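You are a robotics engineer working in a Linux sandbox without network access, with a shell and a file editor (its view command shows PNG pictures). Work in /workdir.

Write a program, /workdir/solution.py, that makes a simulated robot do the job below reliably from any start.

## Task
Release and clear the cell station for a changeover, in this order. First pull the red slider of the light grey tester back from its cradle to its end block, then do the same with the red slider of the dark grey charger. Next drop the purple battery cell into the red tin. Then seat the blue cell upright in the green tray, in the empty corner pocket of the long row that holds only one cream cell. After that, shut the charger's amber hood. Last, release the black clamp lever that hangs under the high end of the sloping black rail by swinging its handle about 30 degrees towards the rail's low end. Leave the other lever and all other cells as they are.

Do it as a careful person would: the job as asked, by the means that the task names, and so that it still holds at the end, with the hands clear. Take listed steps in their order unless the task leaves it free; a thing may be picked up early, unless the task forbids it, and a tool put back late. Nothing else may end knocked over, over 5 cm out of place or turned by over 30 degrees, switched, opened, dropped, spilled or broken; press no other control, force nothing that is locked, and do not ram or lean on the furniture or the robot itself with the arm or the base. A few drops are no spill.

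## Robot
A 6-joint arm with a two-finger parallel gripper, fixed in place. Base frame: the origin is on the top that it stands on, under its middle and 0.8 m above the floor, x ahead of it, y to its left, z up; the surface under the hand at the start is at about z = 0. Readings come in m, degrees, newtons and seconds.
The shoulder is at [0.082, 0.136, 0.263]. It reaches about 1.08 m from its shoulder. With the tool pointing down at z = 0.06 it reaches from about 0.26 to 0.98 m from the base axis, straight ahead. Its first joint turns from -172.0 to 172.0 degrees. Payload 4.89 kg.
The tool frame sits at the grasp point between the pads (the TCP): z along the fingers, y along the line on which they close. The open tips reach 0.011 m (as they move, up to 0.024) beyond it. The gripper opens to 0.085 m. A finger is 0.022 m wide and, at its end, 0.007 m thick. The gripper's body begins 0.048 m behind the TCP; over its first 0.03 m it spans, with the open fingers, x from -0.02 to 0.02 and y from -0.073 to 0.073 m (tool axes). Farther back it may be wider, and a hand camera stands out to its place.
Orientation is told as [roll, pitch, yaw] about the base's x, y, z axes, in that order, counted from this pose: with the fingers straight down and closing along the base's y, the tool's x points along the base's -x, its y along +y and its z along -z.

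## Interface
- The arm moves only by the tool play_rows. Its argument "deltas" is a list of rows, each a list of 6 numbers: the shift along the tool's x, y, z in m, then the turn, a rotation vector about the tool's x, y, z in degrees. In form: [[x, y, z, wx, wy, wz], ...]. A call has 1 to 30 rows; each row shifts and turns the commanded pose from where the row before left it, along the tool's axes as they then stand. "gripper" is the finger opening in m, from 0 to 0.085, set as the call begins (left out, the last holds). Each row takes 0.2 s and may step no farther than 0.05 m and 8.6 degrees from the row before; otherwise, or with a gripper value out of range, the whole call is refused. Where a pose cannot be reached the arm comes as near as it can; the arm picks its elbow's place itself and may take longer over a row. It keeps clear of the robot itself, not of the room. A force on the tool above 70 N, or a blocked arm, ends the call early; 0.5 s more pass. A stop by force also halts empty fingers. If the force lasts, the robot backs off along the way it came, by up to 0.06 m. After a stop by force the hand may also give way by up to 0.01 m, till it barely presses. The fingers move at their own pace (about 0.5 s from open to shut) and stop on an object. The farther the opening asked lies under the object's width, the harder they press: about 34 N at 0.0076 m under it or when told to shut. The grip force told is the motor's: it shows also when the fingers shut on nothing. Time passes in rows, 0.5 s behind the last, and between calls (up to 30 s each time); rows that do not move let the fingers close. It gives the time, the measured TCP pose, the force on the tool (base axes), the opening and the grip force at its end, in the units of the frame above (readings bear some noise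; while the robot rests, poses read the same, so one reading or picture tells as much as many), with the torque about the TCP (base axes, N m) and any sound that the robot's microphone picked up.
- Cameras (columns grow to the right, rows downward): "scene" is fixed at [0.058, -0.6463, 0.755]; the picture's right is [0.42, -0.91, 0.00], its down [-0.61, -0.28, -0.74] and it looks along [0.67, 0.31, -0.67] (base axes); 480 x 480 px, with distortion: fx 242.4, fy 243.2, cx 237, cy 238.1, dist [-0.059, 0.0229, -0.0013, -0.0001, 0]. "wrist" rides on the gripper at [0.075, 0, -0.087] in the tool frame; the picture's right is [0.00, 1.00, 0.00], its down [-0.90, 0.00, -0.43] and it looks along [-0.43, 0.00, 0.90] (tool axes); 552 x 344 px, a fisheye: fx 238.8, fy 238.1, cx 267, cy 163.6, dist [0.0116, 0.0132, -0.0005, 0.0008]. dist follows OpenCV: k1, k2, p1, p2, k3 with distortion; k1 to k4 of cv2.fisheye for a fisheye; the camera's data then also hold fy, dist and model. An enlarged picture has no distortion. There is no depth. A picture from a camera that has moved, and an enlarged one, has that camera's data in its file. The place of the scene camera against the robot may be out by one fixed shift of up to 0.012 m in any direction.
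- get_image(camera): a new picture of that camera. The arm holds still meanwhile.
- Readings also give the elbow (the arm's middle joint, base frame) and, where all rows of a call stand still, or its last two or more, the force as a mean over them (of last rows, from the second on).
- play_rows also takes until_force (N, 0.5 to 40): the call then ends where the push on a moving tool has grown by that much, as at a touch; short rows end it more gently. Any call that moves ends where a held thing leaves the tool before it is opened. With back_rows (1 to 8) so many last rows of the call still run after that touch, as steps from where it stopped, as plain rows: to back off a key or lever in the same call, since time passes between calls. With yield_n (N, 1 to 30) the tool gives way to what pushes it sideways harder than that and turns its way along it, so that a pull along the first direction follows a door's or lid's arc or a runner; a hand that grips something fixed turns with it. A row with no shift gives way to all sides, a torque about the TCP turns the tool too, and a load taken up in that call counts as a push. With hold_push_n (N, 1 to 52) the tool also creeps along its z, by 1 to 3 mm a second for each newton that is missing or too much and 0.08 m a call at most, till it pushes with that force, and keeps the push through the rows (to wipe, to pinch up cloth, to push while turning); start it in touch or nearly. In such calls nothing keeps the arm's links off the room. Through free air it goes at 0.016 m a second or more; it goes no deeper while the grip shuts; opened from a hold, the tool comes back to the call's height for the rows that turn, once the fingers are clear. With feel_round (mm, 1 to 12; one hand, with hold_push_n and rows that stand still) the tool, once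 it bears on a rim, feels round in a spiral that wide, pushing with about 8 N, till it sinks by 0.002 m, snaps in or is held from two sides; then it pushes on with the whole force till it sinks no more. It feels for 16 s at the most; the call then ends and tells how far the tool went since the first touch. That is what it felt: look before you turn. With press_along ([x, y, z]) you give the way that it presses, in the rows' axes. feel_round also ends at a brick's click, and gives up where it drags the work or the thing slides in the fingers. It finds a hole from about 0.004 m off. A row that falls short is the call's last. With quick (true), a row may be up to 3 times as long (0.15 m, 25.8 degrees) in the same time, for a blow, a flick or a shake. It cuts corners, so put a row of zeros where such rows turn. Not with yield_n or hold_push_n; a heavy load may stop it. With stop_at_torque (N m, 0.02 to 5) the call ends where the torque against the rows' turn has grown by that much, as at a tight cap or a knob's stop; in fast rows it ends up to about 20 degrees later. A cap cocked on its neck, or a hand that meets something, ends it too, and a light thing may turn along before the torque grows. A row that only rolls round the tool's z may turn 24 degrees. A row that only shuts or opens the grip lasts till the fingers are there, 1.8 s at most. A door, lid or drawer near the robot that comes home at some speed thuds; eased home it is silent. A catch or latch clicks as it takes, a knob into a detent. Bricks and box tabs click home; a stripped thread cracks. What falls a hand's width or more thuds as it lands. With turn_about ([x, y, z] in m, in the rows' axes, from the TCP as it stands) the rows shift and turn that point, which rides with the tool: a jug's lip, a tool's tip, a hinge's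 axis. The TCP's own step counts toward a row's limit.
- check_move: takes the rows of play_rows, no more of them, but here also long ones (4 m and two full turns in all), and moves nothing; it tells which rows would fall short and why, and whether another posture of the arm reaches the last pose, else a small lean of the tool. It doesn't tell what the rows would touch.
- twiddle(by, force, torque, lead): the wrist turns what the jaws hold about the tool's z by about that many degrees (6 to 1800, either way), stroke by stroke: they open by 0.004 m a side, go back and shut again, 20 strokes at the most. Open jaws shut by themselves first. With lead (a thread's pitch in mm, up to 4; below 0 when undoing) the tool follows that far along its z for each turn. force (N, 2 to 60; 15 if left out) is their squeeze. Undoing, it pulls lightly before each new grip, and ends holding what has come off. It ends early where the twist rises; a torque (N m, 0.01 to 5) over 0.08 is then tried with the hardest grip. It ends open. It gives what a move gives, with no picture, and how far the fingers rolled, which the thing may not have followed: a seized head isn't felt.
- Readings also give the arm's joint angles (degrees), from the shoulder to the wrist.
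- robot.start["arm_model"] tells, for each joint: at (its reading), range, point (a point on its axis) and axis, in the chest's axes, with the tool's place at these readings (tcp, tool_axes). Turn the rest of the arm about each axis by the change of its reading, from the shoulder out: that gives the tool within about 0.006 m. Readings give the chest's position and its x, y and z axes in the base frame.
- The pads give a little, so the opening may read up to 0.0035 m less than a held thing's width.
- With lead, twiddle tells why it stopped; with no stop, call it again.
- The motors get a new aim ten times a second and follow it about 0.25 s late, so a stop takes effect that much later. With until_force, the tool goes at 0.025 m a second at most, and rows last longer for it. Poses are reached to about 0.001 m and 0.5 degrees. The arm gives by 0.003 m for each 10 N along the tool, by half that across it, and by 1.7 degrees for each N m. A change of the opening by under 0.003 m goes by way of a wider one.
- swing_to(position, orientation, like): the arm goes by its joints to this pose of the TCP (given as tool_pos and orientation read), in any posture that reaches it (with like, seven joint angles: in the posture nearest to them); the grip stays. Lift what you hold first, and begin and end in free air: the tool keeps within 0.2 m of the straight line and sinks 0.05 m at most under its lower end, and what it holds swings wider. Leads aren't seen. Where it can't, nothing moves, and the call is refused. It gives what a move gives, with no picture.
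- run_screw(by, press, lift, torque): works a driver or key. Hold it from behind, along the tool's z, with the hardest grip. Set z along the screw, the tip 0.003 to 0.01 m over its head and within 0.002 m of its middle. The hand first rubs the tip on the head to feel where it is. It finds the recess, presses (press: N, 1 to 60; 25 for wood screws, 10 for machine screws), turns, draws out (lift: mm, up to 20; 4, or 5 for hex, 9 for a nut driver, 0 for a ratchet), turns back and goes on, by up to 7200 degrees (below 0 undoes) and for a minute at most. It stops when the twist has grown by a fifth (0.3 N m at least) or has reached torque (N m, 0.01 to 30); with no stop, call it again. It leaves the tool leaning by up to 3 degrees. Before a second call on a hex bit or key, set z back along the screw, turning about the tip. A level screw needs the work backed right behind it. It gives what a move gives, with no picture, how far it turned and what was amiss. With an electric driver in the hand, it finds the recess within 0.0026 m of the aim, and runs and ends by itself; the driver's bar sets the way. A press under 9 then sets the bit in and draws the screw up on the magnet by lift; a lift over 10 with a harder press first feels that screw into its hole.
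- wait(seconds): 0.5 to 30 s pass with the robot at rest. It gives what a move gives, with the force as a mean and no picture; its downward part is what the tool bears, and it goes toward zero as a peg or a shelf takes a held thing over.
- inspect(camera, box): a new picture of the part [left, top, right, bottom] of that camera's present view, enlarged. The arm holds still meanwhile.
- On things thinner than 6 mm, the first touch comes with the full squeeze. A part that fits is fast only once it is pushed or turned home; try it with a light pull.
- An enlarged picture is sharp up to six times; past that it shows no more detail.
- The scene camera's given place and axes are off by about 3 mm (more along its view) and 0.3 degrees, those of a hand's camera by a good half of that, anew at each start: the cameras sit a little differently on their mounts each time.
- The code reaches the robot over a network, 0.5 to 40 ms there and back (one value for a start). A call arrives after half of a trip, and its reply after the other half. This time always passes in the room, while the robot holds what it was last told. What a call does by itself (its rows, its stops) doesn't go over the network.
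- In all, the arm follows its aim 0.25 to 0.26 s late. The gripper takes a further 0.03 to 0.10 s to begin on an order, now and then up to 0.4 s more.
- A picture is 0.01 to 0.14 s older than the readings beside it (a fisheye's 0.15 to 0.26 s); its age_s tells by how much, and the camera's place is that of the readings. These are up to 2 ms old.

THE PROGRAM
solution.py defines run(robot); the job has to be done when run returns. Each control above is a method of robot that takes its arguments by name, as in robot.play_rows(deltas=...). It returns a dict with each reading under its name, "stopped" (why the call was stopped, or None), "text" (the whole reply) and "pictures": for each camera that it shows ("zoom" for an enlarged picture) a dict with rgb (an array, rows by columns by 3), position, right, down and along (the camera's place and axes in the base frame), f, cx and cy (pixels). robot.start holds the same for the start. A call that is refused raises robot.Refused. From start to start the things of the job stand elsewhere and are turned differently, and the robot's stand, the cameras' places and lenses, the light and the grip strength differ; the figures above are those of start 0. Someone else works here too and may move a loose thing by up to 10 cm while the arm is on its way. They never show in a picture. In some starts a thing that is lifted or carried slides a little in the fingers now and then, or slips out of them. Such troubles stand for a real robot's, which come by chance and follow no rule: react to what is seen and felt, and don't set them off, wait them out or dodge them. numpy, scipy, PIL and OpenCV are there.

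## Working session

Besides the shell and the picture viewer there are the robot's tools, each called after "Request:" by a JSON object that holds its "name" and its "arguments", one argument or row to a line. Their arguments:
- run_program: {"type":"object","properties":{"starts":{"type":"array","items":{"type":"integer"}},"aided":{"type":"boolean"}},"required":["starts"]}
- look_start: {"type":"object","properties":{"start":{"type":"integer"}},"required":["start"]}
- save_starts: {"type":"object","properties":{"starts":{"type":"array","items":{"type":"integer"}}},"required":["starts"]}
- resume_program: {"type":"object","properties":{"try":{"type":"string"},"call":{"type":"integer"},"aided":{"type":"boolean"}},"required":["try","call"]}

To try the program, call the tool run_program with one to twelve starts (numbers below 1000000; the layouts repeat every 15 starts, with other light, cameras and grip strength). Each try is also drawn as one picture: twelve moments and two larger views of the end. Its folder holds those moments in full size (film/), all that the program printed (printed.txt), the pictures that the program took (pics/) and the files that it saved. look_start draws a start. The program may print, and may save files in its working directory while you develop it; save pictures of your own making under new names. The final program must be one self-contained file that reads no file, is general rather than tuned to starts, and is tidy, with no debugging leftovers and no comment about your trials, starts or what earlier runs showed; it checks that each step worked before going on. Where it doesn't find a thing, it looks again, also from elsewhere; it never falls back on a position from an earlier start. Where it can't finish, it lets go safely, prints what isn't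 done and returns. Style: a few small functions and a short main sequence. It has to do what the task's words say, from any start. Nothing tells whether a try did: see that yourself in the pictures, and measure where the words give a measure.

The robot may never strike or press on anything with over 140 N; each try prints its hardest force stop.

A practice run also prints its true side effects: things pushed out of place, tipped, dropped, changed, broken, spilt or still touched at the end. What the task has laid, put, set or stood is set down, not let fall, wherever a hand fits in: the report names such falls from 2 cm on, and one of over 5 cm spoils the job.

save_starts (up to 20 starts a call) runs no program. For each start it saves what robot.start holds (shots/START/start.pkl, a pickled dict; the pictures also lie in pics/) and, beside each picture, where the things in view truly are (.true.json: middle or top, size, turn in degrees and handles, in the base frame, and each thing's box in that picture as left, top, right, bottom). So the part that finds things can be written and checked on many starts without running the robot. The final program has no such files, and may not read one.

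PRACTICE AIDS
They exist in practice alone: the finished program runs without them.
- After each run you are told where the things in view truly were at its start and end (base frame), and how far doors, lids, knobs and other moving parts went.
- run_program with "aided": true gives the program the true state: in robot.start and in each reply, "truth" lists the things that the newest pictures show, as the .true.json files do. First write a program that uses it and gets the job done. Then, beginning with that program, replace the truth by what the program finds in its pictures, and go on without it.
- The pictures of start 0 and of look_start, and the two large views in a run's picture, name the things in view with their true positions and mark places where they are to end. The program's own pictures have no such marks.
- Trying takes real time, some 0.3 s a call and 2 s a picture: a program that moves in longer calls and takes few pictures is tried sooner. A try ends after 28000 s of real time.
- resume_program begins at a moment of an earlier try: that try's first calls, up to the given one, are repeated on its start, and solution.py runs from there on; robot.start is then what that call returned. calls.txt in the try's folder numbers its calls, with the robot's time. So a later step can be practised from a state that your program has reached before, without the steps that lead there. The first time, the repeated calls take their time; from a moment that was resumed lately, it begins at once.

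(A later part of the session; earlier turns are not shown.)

Request:
{"name": "run_program", "arguments": {
  "starts": [0,2,7,13],
  "aided": true
}}

```text
start 0: the program ran to its end; ended at 143 s after 110 calls; force stops 0; side effects: none; picture: runs/028_start0/film.png
truly, at the start (base frame, m): red tester probe middle [0.707, -0.328, 0.056], slid to 0.013 (shut 0.0, open 0.013); red charger probe middle [0.416, -0.332, 0.056], slid to 0.013 (shut 0.0, open 0.013); purple returned cell middle [0.864, -0.483, 0.035], turned -2.0 degrees; red reject tin middle [0.761, -0.045, 0.048], turned 154.0 degrees; blue returned cell middle [0.55, -0.435, 0.035], turned 0.0 degrees; green finished tray pocket one top [0.821, -0.317, 0.003], turned 0.0 degrees; amber charger hood middle [0.377, -0.268, 0.093], turned to 80.0 degrees (shut 0.0, open 80.0); left black clamp lever middle [1.014, -0.05, 0.209], turned to -0.0 degrees (shut 0.0, open 32.0)
truly, at the end (base frame, m): red tester probe middle [0.707, -0.328, 0.056], slid to 0.013 (shut 0.0, open 0.013); red charger probe middle [0.416, -0.332, 0.056], slid to 0.013 (shut 0.0, open 0.013); purple returned cell middle [0.758, -0.047, 0.039], turned 33.0 degrees; red reject tin middle [0.76, -0.046, 0.048], turned 154.0 degrees; blue returned cell middle [0.821, -0.316, 0.038], turned -99.0 degrees; green finished tray pocket one top [0.821, -0.317, 0.003], turned 0.0 degrees; amber charger hood middle [0.377, -0.268, 0.093], turned to 80.0 degrees (shut 0.0, open 80.0); labelled cell middle [0.859, -0.241, 0.038], turned -71.0 degrees; labelled cell middle [0.859, -0.203, 0.038], turned -46.0 degrees; labelled cell middle [0.821, -0.203, 0.038], turned 63.0 degrees; new cell middle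 [0.933, -0.258, 0.038], turned -141.0 degrees; new cell middle [0.933, -0.296, 0.038], turned -20.0 degrees; green finished tray middle [0.84, -0.26, 0.013], turned 0.0 degrees; green test button middle [0.728, -0.247, 0.045], slid to -0.0 (shut 0.0, open 0.003); new cell middle [0.971, -0.258, 0.038], turned 136.0 degrees; new cell middle [0.971, -0.296, 0.038], turned -176.0 degrees
truly, parts that move: red tester probe slides from 0 (shut) to 13 (open) mm: 13 at the start, 13 to 13 on the way, 13 at the end; red charger probe slides from 0 (shut) to 13 (open) mm: 13 at the start, 13 to 13 on the way, 13 at the end; amber charger hood turns from 0 (shut) to 80 (open) degrees: 80 at the start, 80 to 80 on the way, 80 at the end; left black clamp lever turns from 0 (shut) to 32 (open) degrees: -0 at the start, -0 to -0 on the way, -0 at the end; green test button slides from 0 (shut) to 3 (open) mm: -0 at the start, -0 to -0 on the way, -0 at the end; orange charge button slides from 0 (shut) to 3 (open) mm: -0 at the start, -0 to -0 on the way, -0 at the end; black charge dial turns from 0 (shut) to 90 (open) degrees: 0 at the start, 0 to 0 on the way, 0 at the end; charger contact pin slides from 0 (shut) to 4 (open) mm: -0 at the start, -0 to -0 on the way, -0 at the end
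All steps are done.

start 2: the program ran to its end; ended at 140 s after 109 calls; force stops 0; side effects: none; picture: runs/028_start2/film.png
truly, at the start (base frame, m): red tester probe middle [0.268, -0.732, 0.056], slid to 0.013 (shut 0.0, open 0.013); red charger probe middle [0.06, -0.529, 0.056], slid to 0.013 (shut 0.0, open 0.013); purple returned cell middle [-0.064, -0.746, 0.035], turned -90.0 degrees; red reject tin middle [0.395, -0.517, 0.048], turned -176.0 degrees; blue returned cell middle [0.09, -0.688, 0.035], turned -45.0 degrees; green finished tray pocket one top [0.365, -0.796, 0.003], turned -45.0 degrees; amber charger hood middle [0.077, -0.456, 0.093], turned to 80.0 degrees (shut 0.0, open 80.0); left black clamp lever middle [0.682, -0.752, 0.209], turned to -0.0 degrees (shut 0.0, open 32.0)
truly, at the end (base frame, m): red tester probe middle [0.268, -0.732, 0.056], slid to 0.013 (shut 0.0, open 0.013); red charger probe middle [0.06, -0.529, 0.056], slid to 0.013 (shut 0.0, open 0.013); red reject tin middle [0.395, -0.518, 0.048], turned -176.0 degrees; blue returned cell middle [0.366, -0.797, 0.038], turned -159.0 degrees; green finished tray pocket one top [0.365, -0.796, 0.003], turned -45.0 degrees; amber charger hood middle [0.077, -0.456, 0.093], turned to 80.0 degrees (shut 0.0, open 80.0); left black clamp lever middle [0.682, -0.752, 0.209], turned to -0.0 degrees (shut 0.0, open 32.0); labelled cell middle [0.446, -0.769, 0.038], turned -116.0 degrees; labelled cell middle [0.446, -0.715, 0.038], turned 18.0 degrees; green test button middle [0.34, -0.689, 0.045], slid to -0.0 (shut 0.0, open 0.003); labelled cell middle [0.473, -0.742, 0.038], turned -91.0 degrees; green finished tray middle [0.419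, -0.769, 0.013], turned -45.0 degrees; new cell middle [0.486, -0.833, 0.038], turned 174.0 degrees; new cell middle [0.459, -0.86, 0.038], turned -65.0 degrees; new cell middle [0.513, -0.86, 0.038], turned 91.0 degrees; new cell middle [0.486, -0.887, 0.038], turned 139.0 degrees
truly, parts that move: red tester probe slides from 0 (shut) to 13 (open) mm: 13 at the start, 13 to 13 on the way, 13 at the end; red charger probe slides from 0 (shut) to 13 (open) mm: 13 at the start, 13 to 13 on the way, 13 at the end; amber charger hood turns from 0 (shut) to 80 (open) degrees: 80 at the start, 80 to 80 on the way, 80 at the end; left black clamp lever turns from 0 (shut) to 32 (open) degrees: -0 at the start, -0 to -0 on the way, -0 at the end; green test button slides from 0 (shut) to 3 (open) mm: -0 at the start, -0 to -0 on the way, -0 at the end; tester contact pin slides from 0 (shut) to 4 (open) mm: -0 at the start, -0 to -0 on the way, -0 at the end; orange charge button slides from 0 (shut) to 3 (open) mm: -0 at the start, -0 to -0 on the way, -0 at the end; black charge dial turns from 0 (shut) to 90 (open) degrees: 0 at the start, 0 to 0 on the way, 0 at the end
All steps are done.

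start 7: the program ran to its end; ended at 160 s after 151 calls; force stops 0; side effects: none; picture: runs/028_start7/film.png
truly, at the start (base frame, m): red tester probe middle [0.661, 0.197, 0.056], slid to 0.013 (shut 0.0, open 0.013); red charger probe middle [0.458, -0.011, 0.056], slid to 0.013 (shut 0.0, open 0.013); purple returned cell middle [0.753, 0.008, 0.035], turned -95.0 degrees; red reject tin middle [0.226, 0.274, 0.048], turned -128.0 degrees; blue returned cell middle [0.595, 0.041, 0.035], turned 45.0 degrees; green finished tray pocket one top [0.704, 0.316, 0.003], turned 45.0 degrees; amber charger hood middle [0.385, 0.006, 0.093], turned to 80.0 degrees (shut 0.0, open 80.0); left black clamp lever middle [0.681, 0.611, 0.209], turned to -0.0 degrees (shut 0.0, open 32.0); orange charge button middle [0.515, 0.048, 0.045], slid to -0.0 (shut 0.0, open 0.003); black charge dial middle [0.446, 0.088, 0.049], turned to 0.0 degrees (shut 0.0, open 90.0); green test button middle [0.619, 0.269, 0.045], slid to -0.0 (shut 0.0, open 0.003)
truly, at the end (base frame, m): red tester probe middle [0.661, 0.197, 0.056], slid to 0.013 (shut 0.0, open 0.013); red charger probe middle [0.458, -0.011, 0.056], slid to 0.013 (shut 0.0, open 0.013); purple returned cell middle [0.239, 0.275, 0.039], turned -81.0 degrees; red reject tin middle [0.226, 0.274, 0.048], turned -128.0 degrees; blue returned cell middle [0.708, 0.318, 0.038], turned 101.0 degrees; green finished tray pocket one top [0.707, 0.318, 0.003], turned 44.0 degrees; amber charger hood middle [0.385, 0.006, 0.093], turned to 80.0 degrees (shut 0.0, open 80.0); left black clamp lever middle [0.681, 0.611, 0.209], turned to -0.0 degrees (shut 0.0, open 32.0); labelled cell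 middle [0.681, 0.399, 0.038], turned -27.0 degrees; new cell middle [0.741, 0.437, 0.038], turned -96.0 degrees; new cell middle [0.768, 0.41, 0.038], turned 25.0 degrees; labelled cell middle [0.654, 0.427, 0.038], turned -2.0 degrees; labelled cell middle [0.626, 0.4, 0.038], turned 107.0 degrees; new cell middle [0.768, 0.464, 0.038], turned -179.0 degrees; new cell middle [0.795, 0.437, 0.038], turned -131.0 degrees; green finished tray middle [0.68, 0.373, 0.013], turned 44.0 degrees
truly, parts that move: red tester probe slides from 0 (shut) to 13 (open) mm: 13 at the start, 13 to 13 on the way, 13 at the end; red charger probe slides from 0 (shut) to 13 (open) mm: 13 at the start, 13 to 13 on the way, 13 at the end; amber charger hood turns from 0 (shut) to 80 (open) degrees: 80 at the start, 80 to 80 on the way, 80 at the end; left black clamp lever turns from 0 (shut) to 32 (open) degrees: -0 at the start, -0 to -0 on the way, -0 at the end; orange charge button slides from 0 (shut) to 3 (open) mm: -0 at the start, -0 to -0 on the way, -0 at the end; black charge dial turns from 0 (shut) to 90 (open) degrees: 0 at the start, 0 to 0 on the way, 0 at the end; green test button slides from 0 (shut) to 3 (open) mm: -0 at the start, -0 to -0 on the way, -0 at the end; top left drawer slides from 0 (shut) to 380 (open) mm: 0 at the start, 0 to 0 on the way, 0 at the end
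All steps are done.

start 13: the program ran to its end; ended at 135 s after 109 calls; force stops 0; side effects: none; picture: runs/028_start13/film.png
truly, at the start (base frame, m): red tester probe middle [0.607, -0.328, 0.056], slid to 0.013 (shut 0.0, open 0.013); red charger probe middle [0.316, -0.332, 0.056], slid to 0.013 (shut 0.0, open 0.013); purple returned cell middle [0.421, -0.517, 0.035], turned 54.0 degrees; red reject tin middle [0.586, -0.112, 0.048], turned -88.0 degrees; blue returned cell middle [0.45, -0.372, 0.035], turned 0.0 degrees; green finished tray pocket one top [0.721, -0.254, 0.003], turned 0.0 degrees; amber charger hood middle [0.277, -0.268, 0.093], turned to 80.0 degrees (shut 0.0, open 80.0); left black clamp lever middle [0.914, -0.05, 0.209], turned to -0.0 degrees (shut 0.0, open 32.0); black charge dial middle [0.378, -0.253, 0.049], turned to 0.0 degrees (shut 0.0, open 90.0); orange charge button middle [0.398, -0.33, 0.045], slid to -0.0 (shut 0.0, open 0.003); green test button middle [0.628, -0.247, 0.045], slid to -0.0 (shut 0.0, open 0.003); charger contact pin middle [0.221, -0.332, 0.054], slid to -0.0 (shut 0.0, open 0.004); labelled cell middle [0.721, -0.14, 0.038], turned 63.0 degrees; labelled cell middle [0.759, -0.178, 0.038], turned -71.0 degrees; green finished tray middle [0.74, -0.197, 0.013], turned 0.0 degrees; labelled cell middle [0.759, -0.14, 0.038], turned -46.0 degrees
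truly, at the end (base frame, m): red tester probe middle [0.607, -0.328, 0.056], slid to 0.013 (shut 0.0, open 0.013); red charger probe middle [0.316, -0.332, 0.056], slid to 0.013 (shut 0.0, open 0.013); purple returned cell middle [0.597, -0.118, 0.039], turned 94.0 degrees; red reject tin middle [0.586, -0.112, 0.048], turned -88.0 degrees; blue returned cell middle [0.719, -0.253, 0.038], turned -19.0 degrees; green finished tray pocket one top [0.72, -0.254, 0.003], turned 0.0 degrees; amber charger hood middle [0.277, -0.268, 0.093], turned to 80.0 degrees (shut 0.0, open 80.0); labelled cell middle [0.758, -0.178, 0.038], turned -72.0 degrees; new cell middle [0.833, -0.195, 0.038], turned -141.0 degrees; new cell middle [0.833, -0.233, 0.038], turned -20.0 degrees; labelled cell middle [0.759, -0.14, 0.038], turned -47.0 degrees; new cell middle [0.871, -0.195, 0.038], turned 136.0 degrees; labelled cell middle [0.721, -0.14, 0.038], turned 62.0 degrees; new cell middle [0.871, -0.233, 0.038], turned -176.0 degrees; green finished tray middle [0.739, -0.197, 0.013], turned 0.0 degrees; new cell middle [0.909, -0.233, 0.038], turned -9.0 degrees
truly, parts that move: red tester probe slides from 0 (shut) to 13 (open) mm: 13 at the start, 13 to 13 on the way, 13 at the end; red charger probe slides from 0 (shut) to 13 (open) mm: 13 at the start, 13 to 13 on the way, 13 at the end; amber charger hood turns from 0 (shut) to 80 (open) degrees: 80 at the start, 80 to 80 on the way, 80 at the end; left black clamp lever turns from 0 (shut) to 32 (open) degrees: -0 at the start, -0 to -0 on the way, -0 at the end; black charge dial turns from 0 (shut) to 90 (open) degrees: 0 at the start, 0 to 0 on the way, 0 at the end; orange charge button slides from 0 (shut) to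 3 (open) mm: -0 at the start, -0 to -0 on the way, -0 at the end; green test button slides from 0 (shut) to 3 (open) mm: -0 at the start, -0 to -0 on the way, -0 at the end; charger contact pin slides from 0 (shut) to 4 (open) mm: -0 at the start, -0 to -0 on the way, -0 at the end
All steps are done.
```

```bash
cd /workdir/dev; ls; cat mk.sh; cat p1*.py p2*.py
```

```text
base.py
dbg.py
dm.py
e1.py
e2.py
e3.py
e4.py
e5.py
e6.py
e7.py
kin.py
lay.py
mk.sh
mont.py
motion.py
ov.py
p1.py
p2.py
p3.py
p4.py
p5.py
q1.py
q2.py
q3.py
q4.py
sm.sh
st.py
sub.py
t.py
tl.py
tri.py
tv.py
tv2.py
tv3.py
tv4.py
tv5.py
#!/bin/bash
cd /workdir/dev; cat p1.py p2.py p3.py p4.py p5.py "$@" > ../solution.py; python3 -m pyflakes ../solution.py 2>/dev/null; python3 -c "import ast;ast.parse(open('../solution.py').read())"; wc -l ../solution.py
"""Releases and clears the cell station: two sliders, two cells, the hood and the clamp lever.

Lengths are in m, angles in degrees. Once the station is found, all places are told in its frame: the origin
lies on the bench under the tester's slider, x is the way the sliders are pulled, y points to the back.
"""
from contextlib import suppress
from itertools import permutations, product

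import cv2
import numpy as np
from scipy.ndimage import map_coordinates
from scipy.optimize import least_squares
from scipy.spatial.transform import Rotation

X, Y, UP = np.eye(3)
FINGERS_DOWN = np.diag([-1.0, 1.0, -1.0])
TIP = 0.022  # from the TCP to the ends of the shut fingers
WRIST = 0.26  # from the TCP back to the middle of the wrist
CRUISE = 0.175  # the least height at which the hand crosses the bench
OPEN, WIDE = 0.042, 0.085  # the opening that goes round a knob or a cell, and the widest

# Hue, its tolerance and the least saturation.
COLOURS = {"red": (2, 15, 0.33), "orange": (26, 10, 0.4), "green": (135, 25, 0.25),
           "blue": (197, 24, 0.21), "purple": (312, 32, 0.09)}

# The build of the equipment.
SLIDERS = {"tester": np.array([0, 0, 0.056]), "charger": np.array([-0.291, -0.004, 0.056])}
BUTTONS = {"orange": np.array([-0.209, -0.002, 0.047]), "green": np.array([0.021, 0.081, 0.047])}
HOOD_HINGE, LEVER_HUB = np.array([-0.331, 0.040, 0.045]), np.array([0.305, 0.280, 0.23])
SLIDER_SIZE, SLIDER_TRAVEL, KNOB_HEIGHT = (0.0195, 0.0255, 0.019), 0.013, 0.076
CELL_RADIUS, CELL_LENGTH, CAP_RADIUS, TIN_RADIUS, TIN_HEIGHT = 0.0105, 0.07, 0.0078, 0.057, 0.095
TRAY_SIZE, TRAY_TOP = (0.079, 0.155, 0.026), 0.026
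POCKET_PITCH, POCKET_RADIUS, POCKET_FLOOR = 0.038, 0.012, 0.003
FIXTURES = {  # two opposite corners of each
    "bench": [(-2, -2, -1), (2, 2, 0)],
    "tester": [(-0.13, -0.04, 0), (0.045, 0.11, 0.047)], "tester cradle": [(-0.11, -0.015, 0), (0.03, 0.015, 0.066)],
    "charger": [(-0.42, -0.04, 0), (-0.18, 0.115, 0.05)], "charger cradle": [(-0.4, -0.02, 0), (-0.26, 0.01, 0.066)],
    "hood": [(-0.42, 0.035, 0), (-0.245, 0.105, 0.147)], "feed and panel": [(0.19, -0.02, 0), (0.7, 0.17, 0.08)],
    "pillar": [(0.138, 0.276, 0), (0.265, 0.404, 0.45)], "rail": [(0.16, 0.29, 0.24), (0.8, 0.42, 0.45)],
    "post": [(-0.127, 0.517, 0), (-0.078, 0.6, 1.2)], "post foot": [(-0.125, 0.39, 0), (0.02, 0.7, 0.04)],
    "cable": [(0.12, 0.29, 0.224), (0.25, 0.305, 0.236)], "cable bend": [(0.086, 0.3, 0.205), (0.125, 0.335, 0.234)],
    "cable fall": [(0.088, 0.33, 0.07), (0.13, 0.415, 0.215)], "cable end": [(0.05, 0.4, 0), (0.11, 0.46, 0.08)],
    "cabinet": [(-0.6, 0.587, 0), (-0.227, 0.9, 0.5)]}
# The middles of the parts of the bench that are searched for loose things.
ZONES = np.array([(-0.15, -0.13, 0), (0.08, 0.1, 0), (-0.15, 0.24, 0), (0.15, -0.13, 0), (-0.38, -0.12, 0), (-0.33, 0.2, 0)])
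FREE_SPOTS = np.array([(-0.1, -0.15, 0), (-0.22, -0.15, 0), (0.02, -0.15, 0)])


class Unfinished(Exception):
    """A step cannot be done."""


class Slipped(Exception):
    """The cell has left the fingers."""


# ---- Geometry

def unit(v):
    return np.asarray(v, float) / np.linalg.norm(v)


def apart(a, b):
    """The level distance between two places."""
    return np.hypot(a[0] - b[0], a[1] - b[1])


def wrap(angle):
    return (angle + 180) % 360 - 180


def bearing(v):
    return np.degrees(np.arctan2(v[1], v[0]))


def turn(axes, angles):
    return Rotation.from_euler(axes, angles, degrees=True).as_matrix()


def facing(heading, lean=0.0, roll=0.0):
    """The tool's axes: fingers down, then leaned towards the heading and rolled about it."""
    return turn("yxz", [-lean, roll, heading]) @ FINGERS_DOWN


def way_to(pos, rot, behind=0.0, above=0.0):
    """A pose to set out from, behind or above a goal, and that goal."""
    return [(pos - behind * rot[:, 2] + above * UP, rot), (pos, rot)]


def raised(pos, rot, height=CRUISE):
    return pos + max(0, height - pos[2]) * UP, rot


def hood_handle(angle):
    return HOOD_HINGE + turn("x", -angle) @ [0, -0.0916, 0.0273]


def lever_tip(angle):
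    return LEVER_HUB + turn("y", -angle) @ [0.004, -0.014, -0.0725]


def ring(radius, z=0.0):
    angles = np.linspace(0, 2 * np.pi, 32, endpoint=False)
    return np.c_[radius * np.cos(angles), radius * np.sin(angles), np.full(32, z)]


def block(size):
    return np.array(list(product((-0.5, 0.5), repeat=3))) * size


def placed(points, pose):
    """A shape's points at a pose: x, y, z, the bearing and the tilt from upright."""
    return points @ turn("yz", [pose[4], pose[3]]).T + pose[:3]


def axis_of(cell):
    """The way from a cell's foot to its cap."""
    return placed(UP, cell) - cell[:3]


CELL = np.r_[ring(CELL_RADIUS, -CELL_LENGTH / 2), ring(CELL_RADIUS, CELL_LENGTH / 2)]
CAP = CELL_LENGTH / 2 * UP
TIN = np.r_[ring(TIN_RADIUS, TIN_HEIGHT), ring(0.95 * TIN_RADIUS, 0.5 * TIN_HEIGHT)]  # the part above its label
TRAY = block(TRAY_SIZE) + TRAY_TOP / 2 * UP
POCKETS = np.array([[(x * POCKET_PITCH, y * POCKET_PITCH, TRAY_TOP) for y in (-1.5, -0.5, 0.5, 1.5)] for x in (-0.5, 0.5)])


# ---- Seeing

def project(view, points):
    x, y, z = np.moveaxis((points - view["position"]) @ view["axes"], -1, 0)
    off = np.hypot(x, y) + 1e-9
    scale = np.arctan2(off, z) / off if view.get("model") == "fisheye" else 1 / np.maximum(z, 1e-3)
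    return np.stack([view["cx"] + view["f"] * scale * x, view["cy"] + view["f"] * scale * y], -1)


def at_height(view, pixel, z):
    ray = view["axes"] @ [pixel[0] - view["cx"], pixel[1] - view["cy"], view["f"]]
    share = (z - view["position"][2]) / ray[2]
    return view["position"] + ray * (share if share > 0 else 1)


def sample(image, view, points):
    u, v = np.moveaxis(project(view, points), -1, 0)
    return map_coordinates(image, [v, u], output=float, order=1)


def in_frame(view, origin, axes):
    return {**view, "position": (view["position"] - origin) @ axes, "axes": axes.T @ view["axes"]}


def white_balance(rgb):
    """The gains that make a picture's light greys neutral."""
    pixels = rgb.reshape(-1, 3).astype(float)
    top = pixels.max(1)
    grey = np.median(pixels[(top >= np.percentile(top, 40)) & (pixels.min(1) >= 0.75 * top)], axis=0)
    return grey.mean() / grey


def mask(view, colour):
    hue, tolerance, least = COLOURS[colour]
    h, s, v = cv2.split(cv2.cvtColor(view["rgb"], cv2.COLOR_RGB2HSV))
    return np.uint8((abs(wrap(h - hue)) < tolerance) & (s > least) & (s * v > 0.2 * least * np.percentile(v, 90)))


def patches(view, colour, z, smallest, largest, speck=3):
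    """The outline and the place (at height z) of each whole patch of a colour whose width lies within the bounds."""
    solid = cv2.morphologyEx(mask(view, colour), cv2.MORPH_OPEN, cv2.getStructuringElement(cv2.MORPH_ELLIPSE, (speck, speck)))
    solid = cv2.morphologyEx(solid, cv2.MORPH_CLOSE, np.ones((speck + 2, speck + 2)))
    for contour in cv2.findContours(solid, cv2.RETR_EXTERNAL, cv2.CHAIN_APPROX_NONE)[0]:
        middle, radius = cv2.minEnclosingCircle(contour)
        place = at_height(view, middle, z)
        distance = np.linalg.norm(place - view["position"])
        whole = contour.min() > 1 and (contour.max(0) < np.array(solid.shape[::-1]) - 2).all()
        if whole and distance < 2 and smallest < 2 * radius * distance / view["f"] < largest:
            yield contour[:, 0], place


def fit(view, outline, shape, guess, spread, sides=slice(None)):
    """Lays a shape's silhouette over an outline, or some sides of it; spread tells how free each number of the pose is.

    Gives the misfit (in mm, less in a coarse picture) and the pose.
    """
    ways = ring(1)[sides, :2].T
    seen = (outline @ ways).max(0)
    guess, spread = np.array(guess, float), np.array(spread, float)
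    mm = 1000 * np.linalg.norm(guess[:3] - view["position"]) / view["f"]

    def gaps(change):
        return mm * ((project(view, placed(shape, guess + change * spread)) @ ways).max(0) - seen)

    def errors(change):
        gap = gaps(change)
        return np.r_[gap / (0.25 + gap ** 2) ** 0.25, change]

    change = least_squares(errors, np.zeros(5), method="lm", max_nfev=300).x
    return (abs(gaps(change)).mean() + (change ** 2).sum() / 64) / (1 + mm), guess + change * spread


def best_fit(fits, limit):
    misfit, pose = min(fits, key=lambda f: f[0], default=(limit, None))
    return pose if misfit < limit else None


def see_slider(view, near):
    return best_fit((fit(view, outline, block(SLIDER_SIZE), [*place, 0, 0], [0.1, 0.1, 1e-5, 1, 0.01])
                     for outline, place in patches(view, "red", near[2], 0.02, 0.05, 9) if apart(place, near) < 0.035), 2)


def groove(view, cell, end):
    """How plainly one end of a lying cell shows the crimp that runs round it below its cap."""
    side = ring(CELL_RADIUS)[np.argsort(placed(ring(1), cell) @ (view["position"] - cell[:3]))[-9:]]
    heights = end * np.linspace(0.0287, 0.0322, 15)
    light = np.log(sample(view["rgb"][..., 1], view, placed(side + np.outer(heights, UP)[:, None], cell)) + 0.02)
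    return abs(light[6:] + light[:-6] - 2 * light[3:-3]).mean()


def see_cell(view, colour):
    """The pose of a cell. It is taken to stand on the bench unless it plainly lies, or rests on something else."""
    fits = []
    for outline, place in patches(view, colour, CELL_LENGTH / 2, 0.015, 0.095):
        if apart(place, ZONES.mean(0)) < 0.6:
            for (way, tilt), aloft in product(((0, 0), (0, 90), (60, 90), (120, 90)), (0, 1)):
                guess = at_height(view, project(view, place), (CELL_RADIUS if tilt else CELL_LENGTH / 2) + 0.035 * aloft)
                spread = [0.1, 0.1, 0.01 if aloft else 1e-4, 100, 5 if aloft and tilt else 0.01]
                misfit, pose = fit(view, outline, CELL, [*guess, way, tilt], spread)
                if tilt and groove(view, pose, -1) > groove(view, pose, 1):
                    pose[3:] = pose[3] + 180, 180 - pose[4]
                fits.append((misfit + 0.2 * (tilt > 0) + 0.6 * aloft, pose))
    return best_fit(fits, 1.8)


def see_tin(view):
    return best_fit((fit(view, outline, TIN, [*place[:2], 0, 0, 0], [0.1, 0.1, 2e-4, 0.01, 0.01])
                     for outline, place in patches(view, "red", 0.8 * TIN_HEIGHT, 0.09, 0.2)), 8)


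def see_tray(view):
    return best_fit((fit(view, outline, TRAY, [*place[:2], 0, way, 0], [0.1, 0.1, 1e-5, 100, 0.01])
                     for outline, place in patches(view, "green", TRAY_TOP, 0.12, 0.25) for way in (0, 60, 120)), 5)


def see_empty(view, tray):
    """Which pockets, by long row, hold no cream cell."""
    return sample(mask(view, "green") | mask(view, "blue"), view, placed(POCKETS, tray)[:, :, None] + ring(0.006)).mean(-1) > 0.5


def dark_discs(view, circles, shifts):
    """The shift at which pairs of circles best part a dark inside from a lighter outside."""
    light = np.log(view["rgb"][..., 1] + 0.02)
    inside, outside = (sample(light, view, circle.reshape(-1, 3) + shifts[:, None]) for circle in circles)
    return shifts[np.clip(outside - inside, -0.3, 0.3).sum(1).argmax()]


def see_rim(view, tray, pocket):
    """Places a pocket exactly, by the rims of it and its neighbours."""
    near = np.array([p for p in placed(POCKETS, tray).reshape(-1, 3) if apart(p, pocket) < 1.5 * POCKET_PITCH])
    shifts = np.array(list(product(np.linspace(-0.006, 0.006, 49), np.linspace(-0.006, 0.006, 49), [0])))
    return pocket + dark_discs(view, [near[:, None] + ring(POCKET_RADIUS + d) for d in (-0.0006, 0.0006)], shifts)


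def see_held(view, held):
    """The pose of the blue cell in the fingers: its cap tells how far it has slid, its foot how it has swung."""
    shifts = np.array(list(product([0], np.linspace(-0.002, 0.002, 9), np.linspace(-0.004, 0.018, 67))))
    cap = placed(CAP, held) + dark_discs(view, [placed(ring(CAP_RADIUS + d) + CAP, held) for d in (-0.0006, 0.0006)], shifts)
    pose = best_fit((fit(view, outline, CELL - CAP, [*cap, *held[3:]], [1e-4, 0.003, 1e-4, 0.01, 10], slice(18, 31))
                     for outline, _ in patches(view, "blue", held[2], 0.03, 0.13)), 2)
    return held if pose is None else np.r_[placed(-CAP, pose), pose[3:]]


def rod_contrast(view, start, end, radius):
    """How much darker the picture is along a rod than on both sides of it."""
    side = radius * unit(np.cross(end - start, start - view["position"]))
    lines = np.linspace(start, end, 15) + np.multiply.outer([-1.5, 1.5, -0.6, 0, 0.6], side)[:, None]
    light = np.log(sample(view["rgb"][..., 1], view, lines) + 0.04)
    return light[:2].mean(1).min() - light[2:].mean()


def see_hood(view):
    """The angle by which the hood stands open, or None."""
    contrast, angle = max((rod_contrast(view, hood_handle(a) - 0.018 * X, hood_handle(a) + 0.018 * X, 0.0052), a)
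                          for a in range(-10, 100))
    return angle if contrast > 0.3 else None


def see_lever(views):
    """The lever's angle and its hub's shift along the rail, or None."""
    def contrast(angle, shift):
        tip = lever_tip(angle) + shift * X
        return np.mean([rod_contrast(view, tip + 0.75 * (LEVER_HUB - lever_tip(angle)), tip, 0.0048) for view in views])

    best = max(product(range(-10, 46, 2), np.linspace(-0.012, 0.012, 25)), key=lambda pose: contrast(*pose))
    return best if contrast(*best) > 0.2 else None


LOOSE = {"purple cell": (CELL, lambda view: see_cell(view, "purple")), "tin": (TIN, see_tin),
         "blue cell": (CELL, lambda view: see_cell(view, "blue")), "tray": (TRAY * [1, 1, 2.8], see_tray)}
```

```bash
cd /workdir/dev; cat p3*.py p4*.py
```

```text
# ---- The hand

class Hand:
    """The gripper with the cameras, and what it knows of the things round it."""

    def __init__(self, robot):
        self.robot, self.origin, self.axes = robot, np.zeros(3), np.eye(3)
        self.base = np.array(robot.start["arm_model"]["point"][0])
        self.obstacles, self.seen = dict(FIXTURES), {}
        self.held = None  # the pose of the held cell in the tool's frame
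        self.read(robot.start)
        self.aim = self.pos, self.rot
        self.lenses = {name: {**p, "axes": np.c_[p["right"], p["down"], p["along"]], "gains": white_balance(p["rgb"])}
                       for name, p in robot.start["pictures"].items()}
        self.lenses["wrist"] = in_frame(self.lenses["wrist"], self.pos, self.rot)
        self.mount_error = np.zeros(3)

    def read(self, reply):
        self.pos = (reply["tool_pos"] - self.origin) @ self.axes
        self.rot = self.axes.T @ turn("xyz", reply["orientation"]) @ FINGERS_DOWN
        self.gap = reply["finger_gap"]

    def shift_frame(self, origin, axes):
        self.origin, self.axes = self.origin + self.axes @ origin, self.axes @ axes
        self.base = (self.base - origin) @ axes
        (self.pos, self.rot), self.aim = (((p - origin) @ axes, axes.T @ r) for p, r in ((self.pos, self.rot), self.aim))

    def look(self, point, radius, camera="wrist"):
        """An enlarged picture of what lies round a point."""
        lens = self.lenses[camera]
        target = (point - self.pos) @ self.rot if camera == "wrist" else self.origin + self.axes @ point
        size = np.array(lens["rgb"].shape[1::-1])
        half = np.clip(lens["f"] * radius / np.linalg.norm(target - lens["position"]), 40, size.min() / 2)
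        middle = np.clip(project(lens, target), half, size - half)
        box = [int(v) for v in (*(middle - half), *(middle + half))]
        p = self.robot.inspect(camera=camera, box=box)["pictures"]["zoom"]
        view = in_frame({**p, "axes": np.c_[p["right"], p["down"], p["along"]]}, self.origin, self.axes)
        view["rgb"] = cv2.GaussianBlur(np.float32(p["rgb"] * lens["gains"] / 255), (0, 0), 1.2)
        if camera == "wrist":
            view["position"] -= self.rot @ self.mount_error
        return view

    def ahead(self, pos):
        """The heading at which the wrist is untwisted."""
        return bearing(pos[:3] - self.base) - np.degrees(np.arcsin(min(1, 0.134 / apart(pos, self.base))))

    def twist(self, pos, rot):
        return wrap(bearing(rot[:, 1]) - 90 - self.ahead(pos))

    def all_round(self, point, leans):
        return [facing(self.ahead(point) + twist, lean) for twist in range(-150, 151, 15) for lean in leans]

    def upright_lean(self):
        """The lean at which the held cell hangs upright."""
        return wrap(self.held[4] - 180)

    def faces(self, rot):
        return Rotation.from_matrix(self.rot.T @ rot).magnitude() < np.radians(5)

    def between(self, start, end, share):
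        """A pose on the line between two; the wrist turns the way that keeps it off its stops."""
        (p0, r0), (p1, r1) = start, end
        h0, h1 = (self.ahead(p) + self.twist(p, r) for p, r in (start, end))
        level = turn("z", -h0) @ r0
        tilt = Rotation.from_matrix(level.T @ turn("z", -h1) @ r1).as_rotvec()
        return p0 + share * (p1 - p0), turn("z", h0 + share * (h1 - h0)) @ level @ Rotation.from_rotvec(share * tilt).as_matrix()

    def path(self, start, end, step=0.04, angle=7):
        """Poses from one to another, eased at both ends."""
        turning = 8 * Rotation.from_matrix(start[1].T @ self.between(start, end, 1 / 8)[1]).magnitude()
        count = max(np.linalg.norm(end[0] - start[0]) / step, 1.15 * np.degrees(turning) / angle)
        pace = np.r_[0.3, 0.7, np.ones(int(count)), 0.6, 0.2]
        return [self.between(start, end, share) for share in np.cumsum(pace) / pace.sum()]

    def rows(self, poses):
        return [np.r_[(p1 - p0) @ r0, Rotation.from_matrix(r0.T @ r1).as_rotvec(degrees=True)].tolist()
                for (p0, r0), (p1, r1) in zip([self.aim, *poses], poses)]

    def follow(self, poses, **options):
        """Goes through the poses, as far as the arm gets. Tells whether something stopped it."""
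        for first in range(0, len(poses), 30):
            part = poses[first:first + 30]
            reply = self.robot.play_rows(deltas=self.rows(part), **options)
            self.read(self.robot.wait(seconds=0.5) if self.held is not None and reply["stopped"] else reply)
            astray = reply["stopped"] or np.linalg.norm(self.pos - part[-1][0]) > 0.008
            self.aim = self.between(part[-1], (self.pos, self.rot), 1 if astray else 0.25)
            if self.held is not None and self.gap < CELL_RADIUS:
                self.held = None
                raise Slipped
            if astray:
                break
        return bool(reply["stopped"])

    def move(self, pos, rot=None):
        goal = pos, self.aim[1] if rot is None else rot
        for _ in range(3):
            if self.follow(self.path(self.aim, goal)):
                raise Unfinished("the hand was stopped on its way")
            if np.linalg.norm(self.pos - pos) < 0.008:
                return
        raise Unfinished("a place is out of reach")

    def feel(self, pos, force=5, step=0.005):
        """Goes slowly towards a place. Tells whether a touch ended the move."""
        return self.follow(self.path(self.aim, (pos, self.aim[1]), step), until_force=force)

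    def grip(self, gap):
        self.follow([self.aim], gripper=gap)

    def release(self, by=0.02):
        self.held = None
        self.grip(min(self.gap + by, WIDE))

    def back_off(self, distance):
        self.move(self.aim[0] - distance * self.rot[:, 2])

    def avoid(self, name, points):
        self.obstacles[name] = [points.min(0) * [1, 1, 0], points.max(0)]

    def clearances(self, pos, rot, gap):
        """The distances from the obstacles to balls that stand for the hand, its load and the wrist."""
        balls = [(0, side * (gap / 2 + out), z, radius) for side in (-1, 1)
                 for out, z, radius in ((0, 0.01, 0.01), (0.008, -0.018, 0.014), (0.018, -0.05, 0.022))]
        balls += [(0, 0, -0.1, 0.042), (0, 0, -0.15, 0.042), (0, 0, -0.24, 0.055),
                  (0.083, 0, -0.1, 0.026), (-0.04, 0, -0.11, 0.022)]
        across = turn("z", self.ahead(pos - WRIST * rot[:, 2]))[:, 1] @ rot
        joint = 0.1 * unit(np.cross(across, UP)) - WRIST * UP
        balls += [(*joint, 0.055), (*(joint - 0.134 * across), 0.06)]
        if self.held is not None:
            balls += [(*p, CELL_RADIUS) for p in placed(np.outer([-0.025, 0, 0.025], UP), self.held)]
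        balls, boxes = np.array(balls), np.array(list(self.obstacles.values()))
        middles = (pos + balls[:, :3] @ rot.T)[:, None]
        rounding = np.outer([name == "tin" for name in self.obstacles], [TIN_RADIUS, TIN_RADIUS, 0])
        x, y, z = np.moveaxis(middles - np.clip(middles, boxes[:, 0] + rounding, boxes[:, 1] - rounding), -1, 0)
        return np.hypot(np.maximum(np.hypot(x, y) - rounding[:, 0], 0), z) - balls[:, 3:]

    def reaches(self, poses):
        rows = self.rows(self.path(self.aim, poses[0], 0.5, 90) + poses[1:])
        return "every row is in reach" in self.robot.check_move(deltas=rows)["text"]

    def choose(self, ways, gap=OPEN):
        """Of several ways, the roomiest and easiest that the arm reaches, or None."""
        def cost(way):
            (start, _), (pos, rot) = way
            room = np.min([self.clearances(p, rot, gap) for p in np.linspace(start, pos, 6)], axis=0)
            if room.min() < -0.002 or abs(self.twist(pos, rot)) > 160:
                return np.inf
            stretch = max(0, apart(pos - WRIST * rot[:, 2], self.base) - 0.78)
            return ((np.maximum(0.02 - room, 0) / 0.01) ** 2).sum() + (stretch / 0.04) ** 2 \
                + 5 * (1 + rot[2, 2]) + (self.twist(pos, rot) / 120) ** 2 - 0.4 * self.faces(rot)

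        ranked = sorted(zip(map(cost, ways), ways), key=lambda pair: pair[0])
        return next((way for price, way in ranked if price < np.inf and self.reaches([raised(*way[0]), *way])), None)

    def travel(self, pos, rot):
        """Goes up, across and down, no higher than the obstacles ask for."""
        ends = [self.aim, (pos, rot)]
        margin = np.minimum(0.025, np.minimum(*(self.clearances(p, r, self.gap) for p, r in ends)) - 0.003)
        for height in (0 if apart(pos, self.pos) < 0.04 else CRUISE, CRUISE, 0.2, 0.235):
            way = [raised(*end, height) for end in ends]
            if all((self.clearances(p, r, self.gap) > margin).all() for p, r in self.path(*way, 0.02)):
                break
        for p, r in way:
            if min(np.linalg.norm(p - self.aim[0]), np.linalg.norm(p - pos)) > 0.005:
                self.move(p, r)
        self.move(pos, rot)


# ---- Finding

def needed(found, lack):
    if found is None:
        raise Unfinished(lack)
    return found


def frame_of(tester, charger):
    return tester * [1, 1, 0], turn("z", bearing(charger - tester) - bearing(SLIDERS["charger"]))


def draw_in(hand, rise):
    """Takes the hand towards the base, where there is room to turn. An arm that is hemmed in first swings to the front."""
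    for _ in range(5):
        inwards = np.clip(apart(hand.pos, hand.base) - 0.35, 0, 0.1) * unit((hand.base - hand.pos) * [1, 1, 0])
        if hand.reaches([(hand.pos + inwards + rise * UP, hand.rot)]):
            return hand.move(hand.pos + inwards + rise * UP)
        swing = turn("z", -8 * np.sign(hand.axes[1] @ (hand.pos - hand.base)))
        hand.move(hand.base + swing @ (hand.pos - hand.base), swing @ hand.rot)


def spot_station(hand):
    """The station's rough frame: two red sliders, told apart by the buttons on their housings."""
    spots = {colour: [] for colour in ("red", *BUTTONS)}
    for _ in range(3):
        for camera, side in product(("scene", "wrist"), (-30, 0, -65, 35, 70)):
            view = hand.look(turn("z", side) @ [0.65, 0, 0], 0.35, camera)
            for colour, found in spots.items():
                found += [place for _, place in patches(view, colour, 0.056 if colour == "red" else 0.047, 0.008, 0.05)]
            for tester, charger in permutations(spots["red"], 2):
                origin, axes = frame_of(tester, charger)
                if apart(origin + axes @ SLIDERS["charger"], charger) < 0.02 and all(
                        any(apart(origin + axes @ place, spot) < 0.02 for spot in spots[colour])
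                        for colour, place in BUTTONS.items()):
                    return origin, axes
        draw_in(hand, 0.06)
    raise Unfinished("the tester and the charger are not to be seen")


def sight_slider(hand, name, twists=range(-150, 151, 15)):
    """A slider's place, seen from straight above it or, failing that, aslant."""
    home = SLIDERS[name]
    for lean in (-20, -8, 5):
        turns = [facing(hand.ahead(home) + twist, lean) for twist in twists]
        way = hand.choose([way_to(home - 0.12 * rot[:, 2], rot) for rot in turns], hand.gap)
        if way is not None:
            hand.travel(*way[0])
            slider = see_slider(hand.look(home, 0.05), home)
            if slider is not None:
                return slider[:3]
    raise Unfinished(f"the {name}'s slider is not to be seen")


def observe(hand, name, view):
    """Looks for a loose thing in a picture and notes where it is."""
    shape, see = LOOSE[name]
    pose = see(view)
    if pose is not None:
        hand.seen[name] = pose
        hand.avoid(name, placed(shape, pose))
    return pose


def survey(hand):
    """Notes the loose things that the scene camera shows."""
    for zone in ZONES[:4]:
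        if unseen := LOOSE.keys() - hand.seen.keys():
            view = hand.look(zone, 0.26, "scene")
            for name in unseen:
                observe(hand, name, view)


def find_station(hand):
    """Sets the station's frame. Two looks at one slider from different sides also tell the wrist camera's error."""
    hand.shift_frame(*spot_station(hand))
    survey(hand)
    draw_in(hand, 0)
    (first, before), (second, after) = ((sight_slider(hand, "tester", [twist]), hand.rot) for twist in (80, -80))
    hand.mount_error[:2] = np.linalg.solve((before - after)[:2, :2], (first - second)[:2])
    hand.shift_frame(*frame_of(second - after @ hand.mount_error, sight_slider(hand, "charger")))
    survey(hand)


def way_over(hand, place, height):
    return hand.choose([way_to(place - rot @ [0.07, 0, height], rot) for rot in hand.all_round(place, (0, 20))], hand.gap)


def search(hand, name):
    """Sightings of a loose thing, zone by zone from where it last was: by the scene camera, and from above."""
    zones = sorted(ZONES, key=lambda zone: apart(zone, hand.seen.get(name, hand.pos)))
    for camera, zone in [("scene", zones[0]), *product(("wrist", "scene"), zones)]:
        if camera == "wrist":
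            way = way_over(hand, zone, 0.27)
            if way is None:
                continue
            hand.travel(*way[0])
        if observe(hand, name, hand.look(zone, 0.26, camera)) is not None:
            yield hand.seen[name]


def close_in(hand, name, plan, radius):
    """Follows a loose thing till it is seen from the start of the way that plan gives for it.

    Gives the thing's pose, that way and the last picture.
    """
    sightings, found, view = search(hand, name), hand.seen.get(name), None
    for _ in range(12):
        if found is None:
            found, view = needed(next(sightings, None), f"the {name} is not to be seen within reach"), None
        way = plan(found)
        if way is None and view is None:
            way = way_over(hand, found[:3] * [1, 1, 0], 0.17)
        if way is None:
            found = None
        elif view is not None and np.linalg.norm(way[0][0] - hand.pos) < 0.01 and hand.faces(way[0][1]):
            return found, way, view
        else:
            hand.travel(*way[0])
            view = hand.look(placed(LOOSE[name][0], found).mean(0), radius)
            if name == "purple cell":
                observe(hand, "blue cell", view)
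            found = observe(hand, name, view)
    raise Unfinished(f"the {name} cannot be reached")
```

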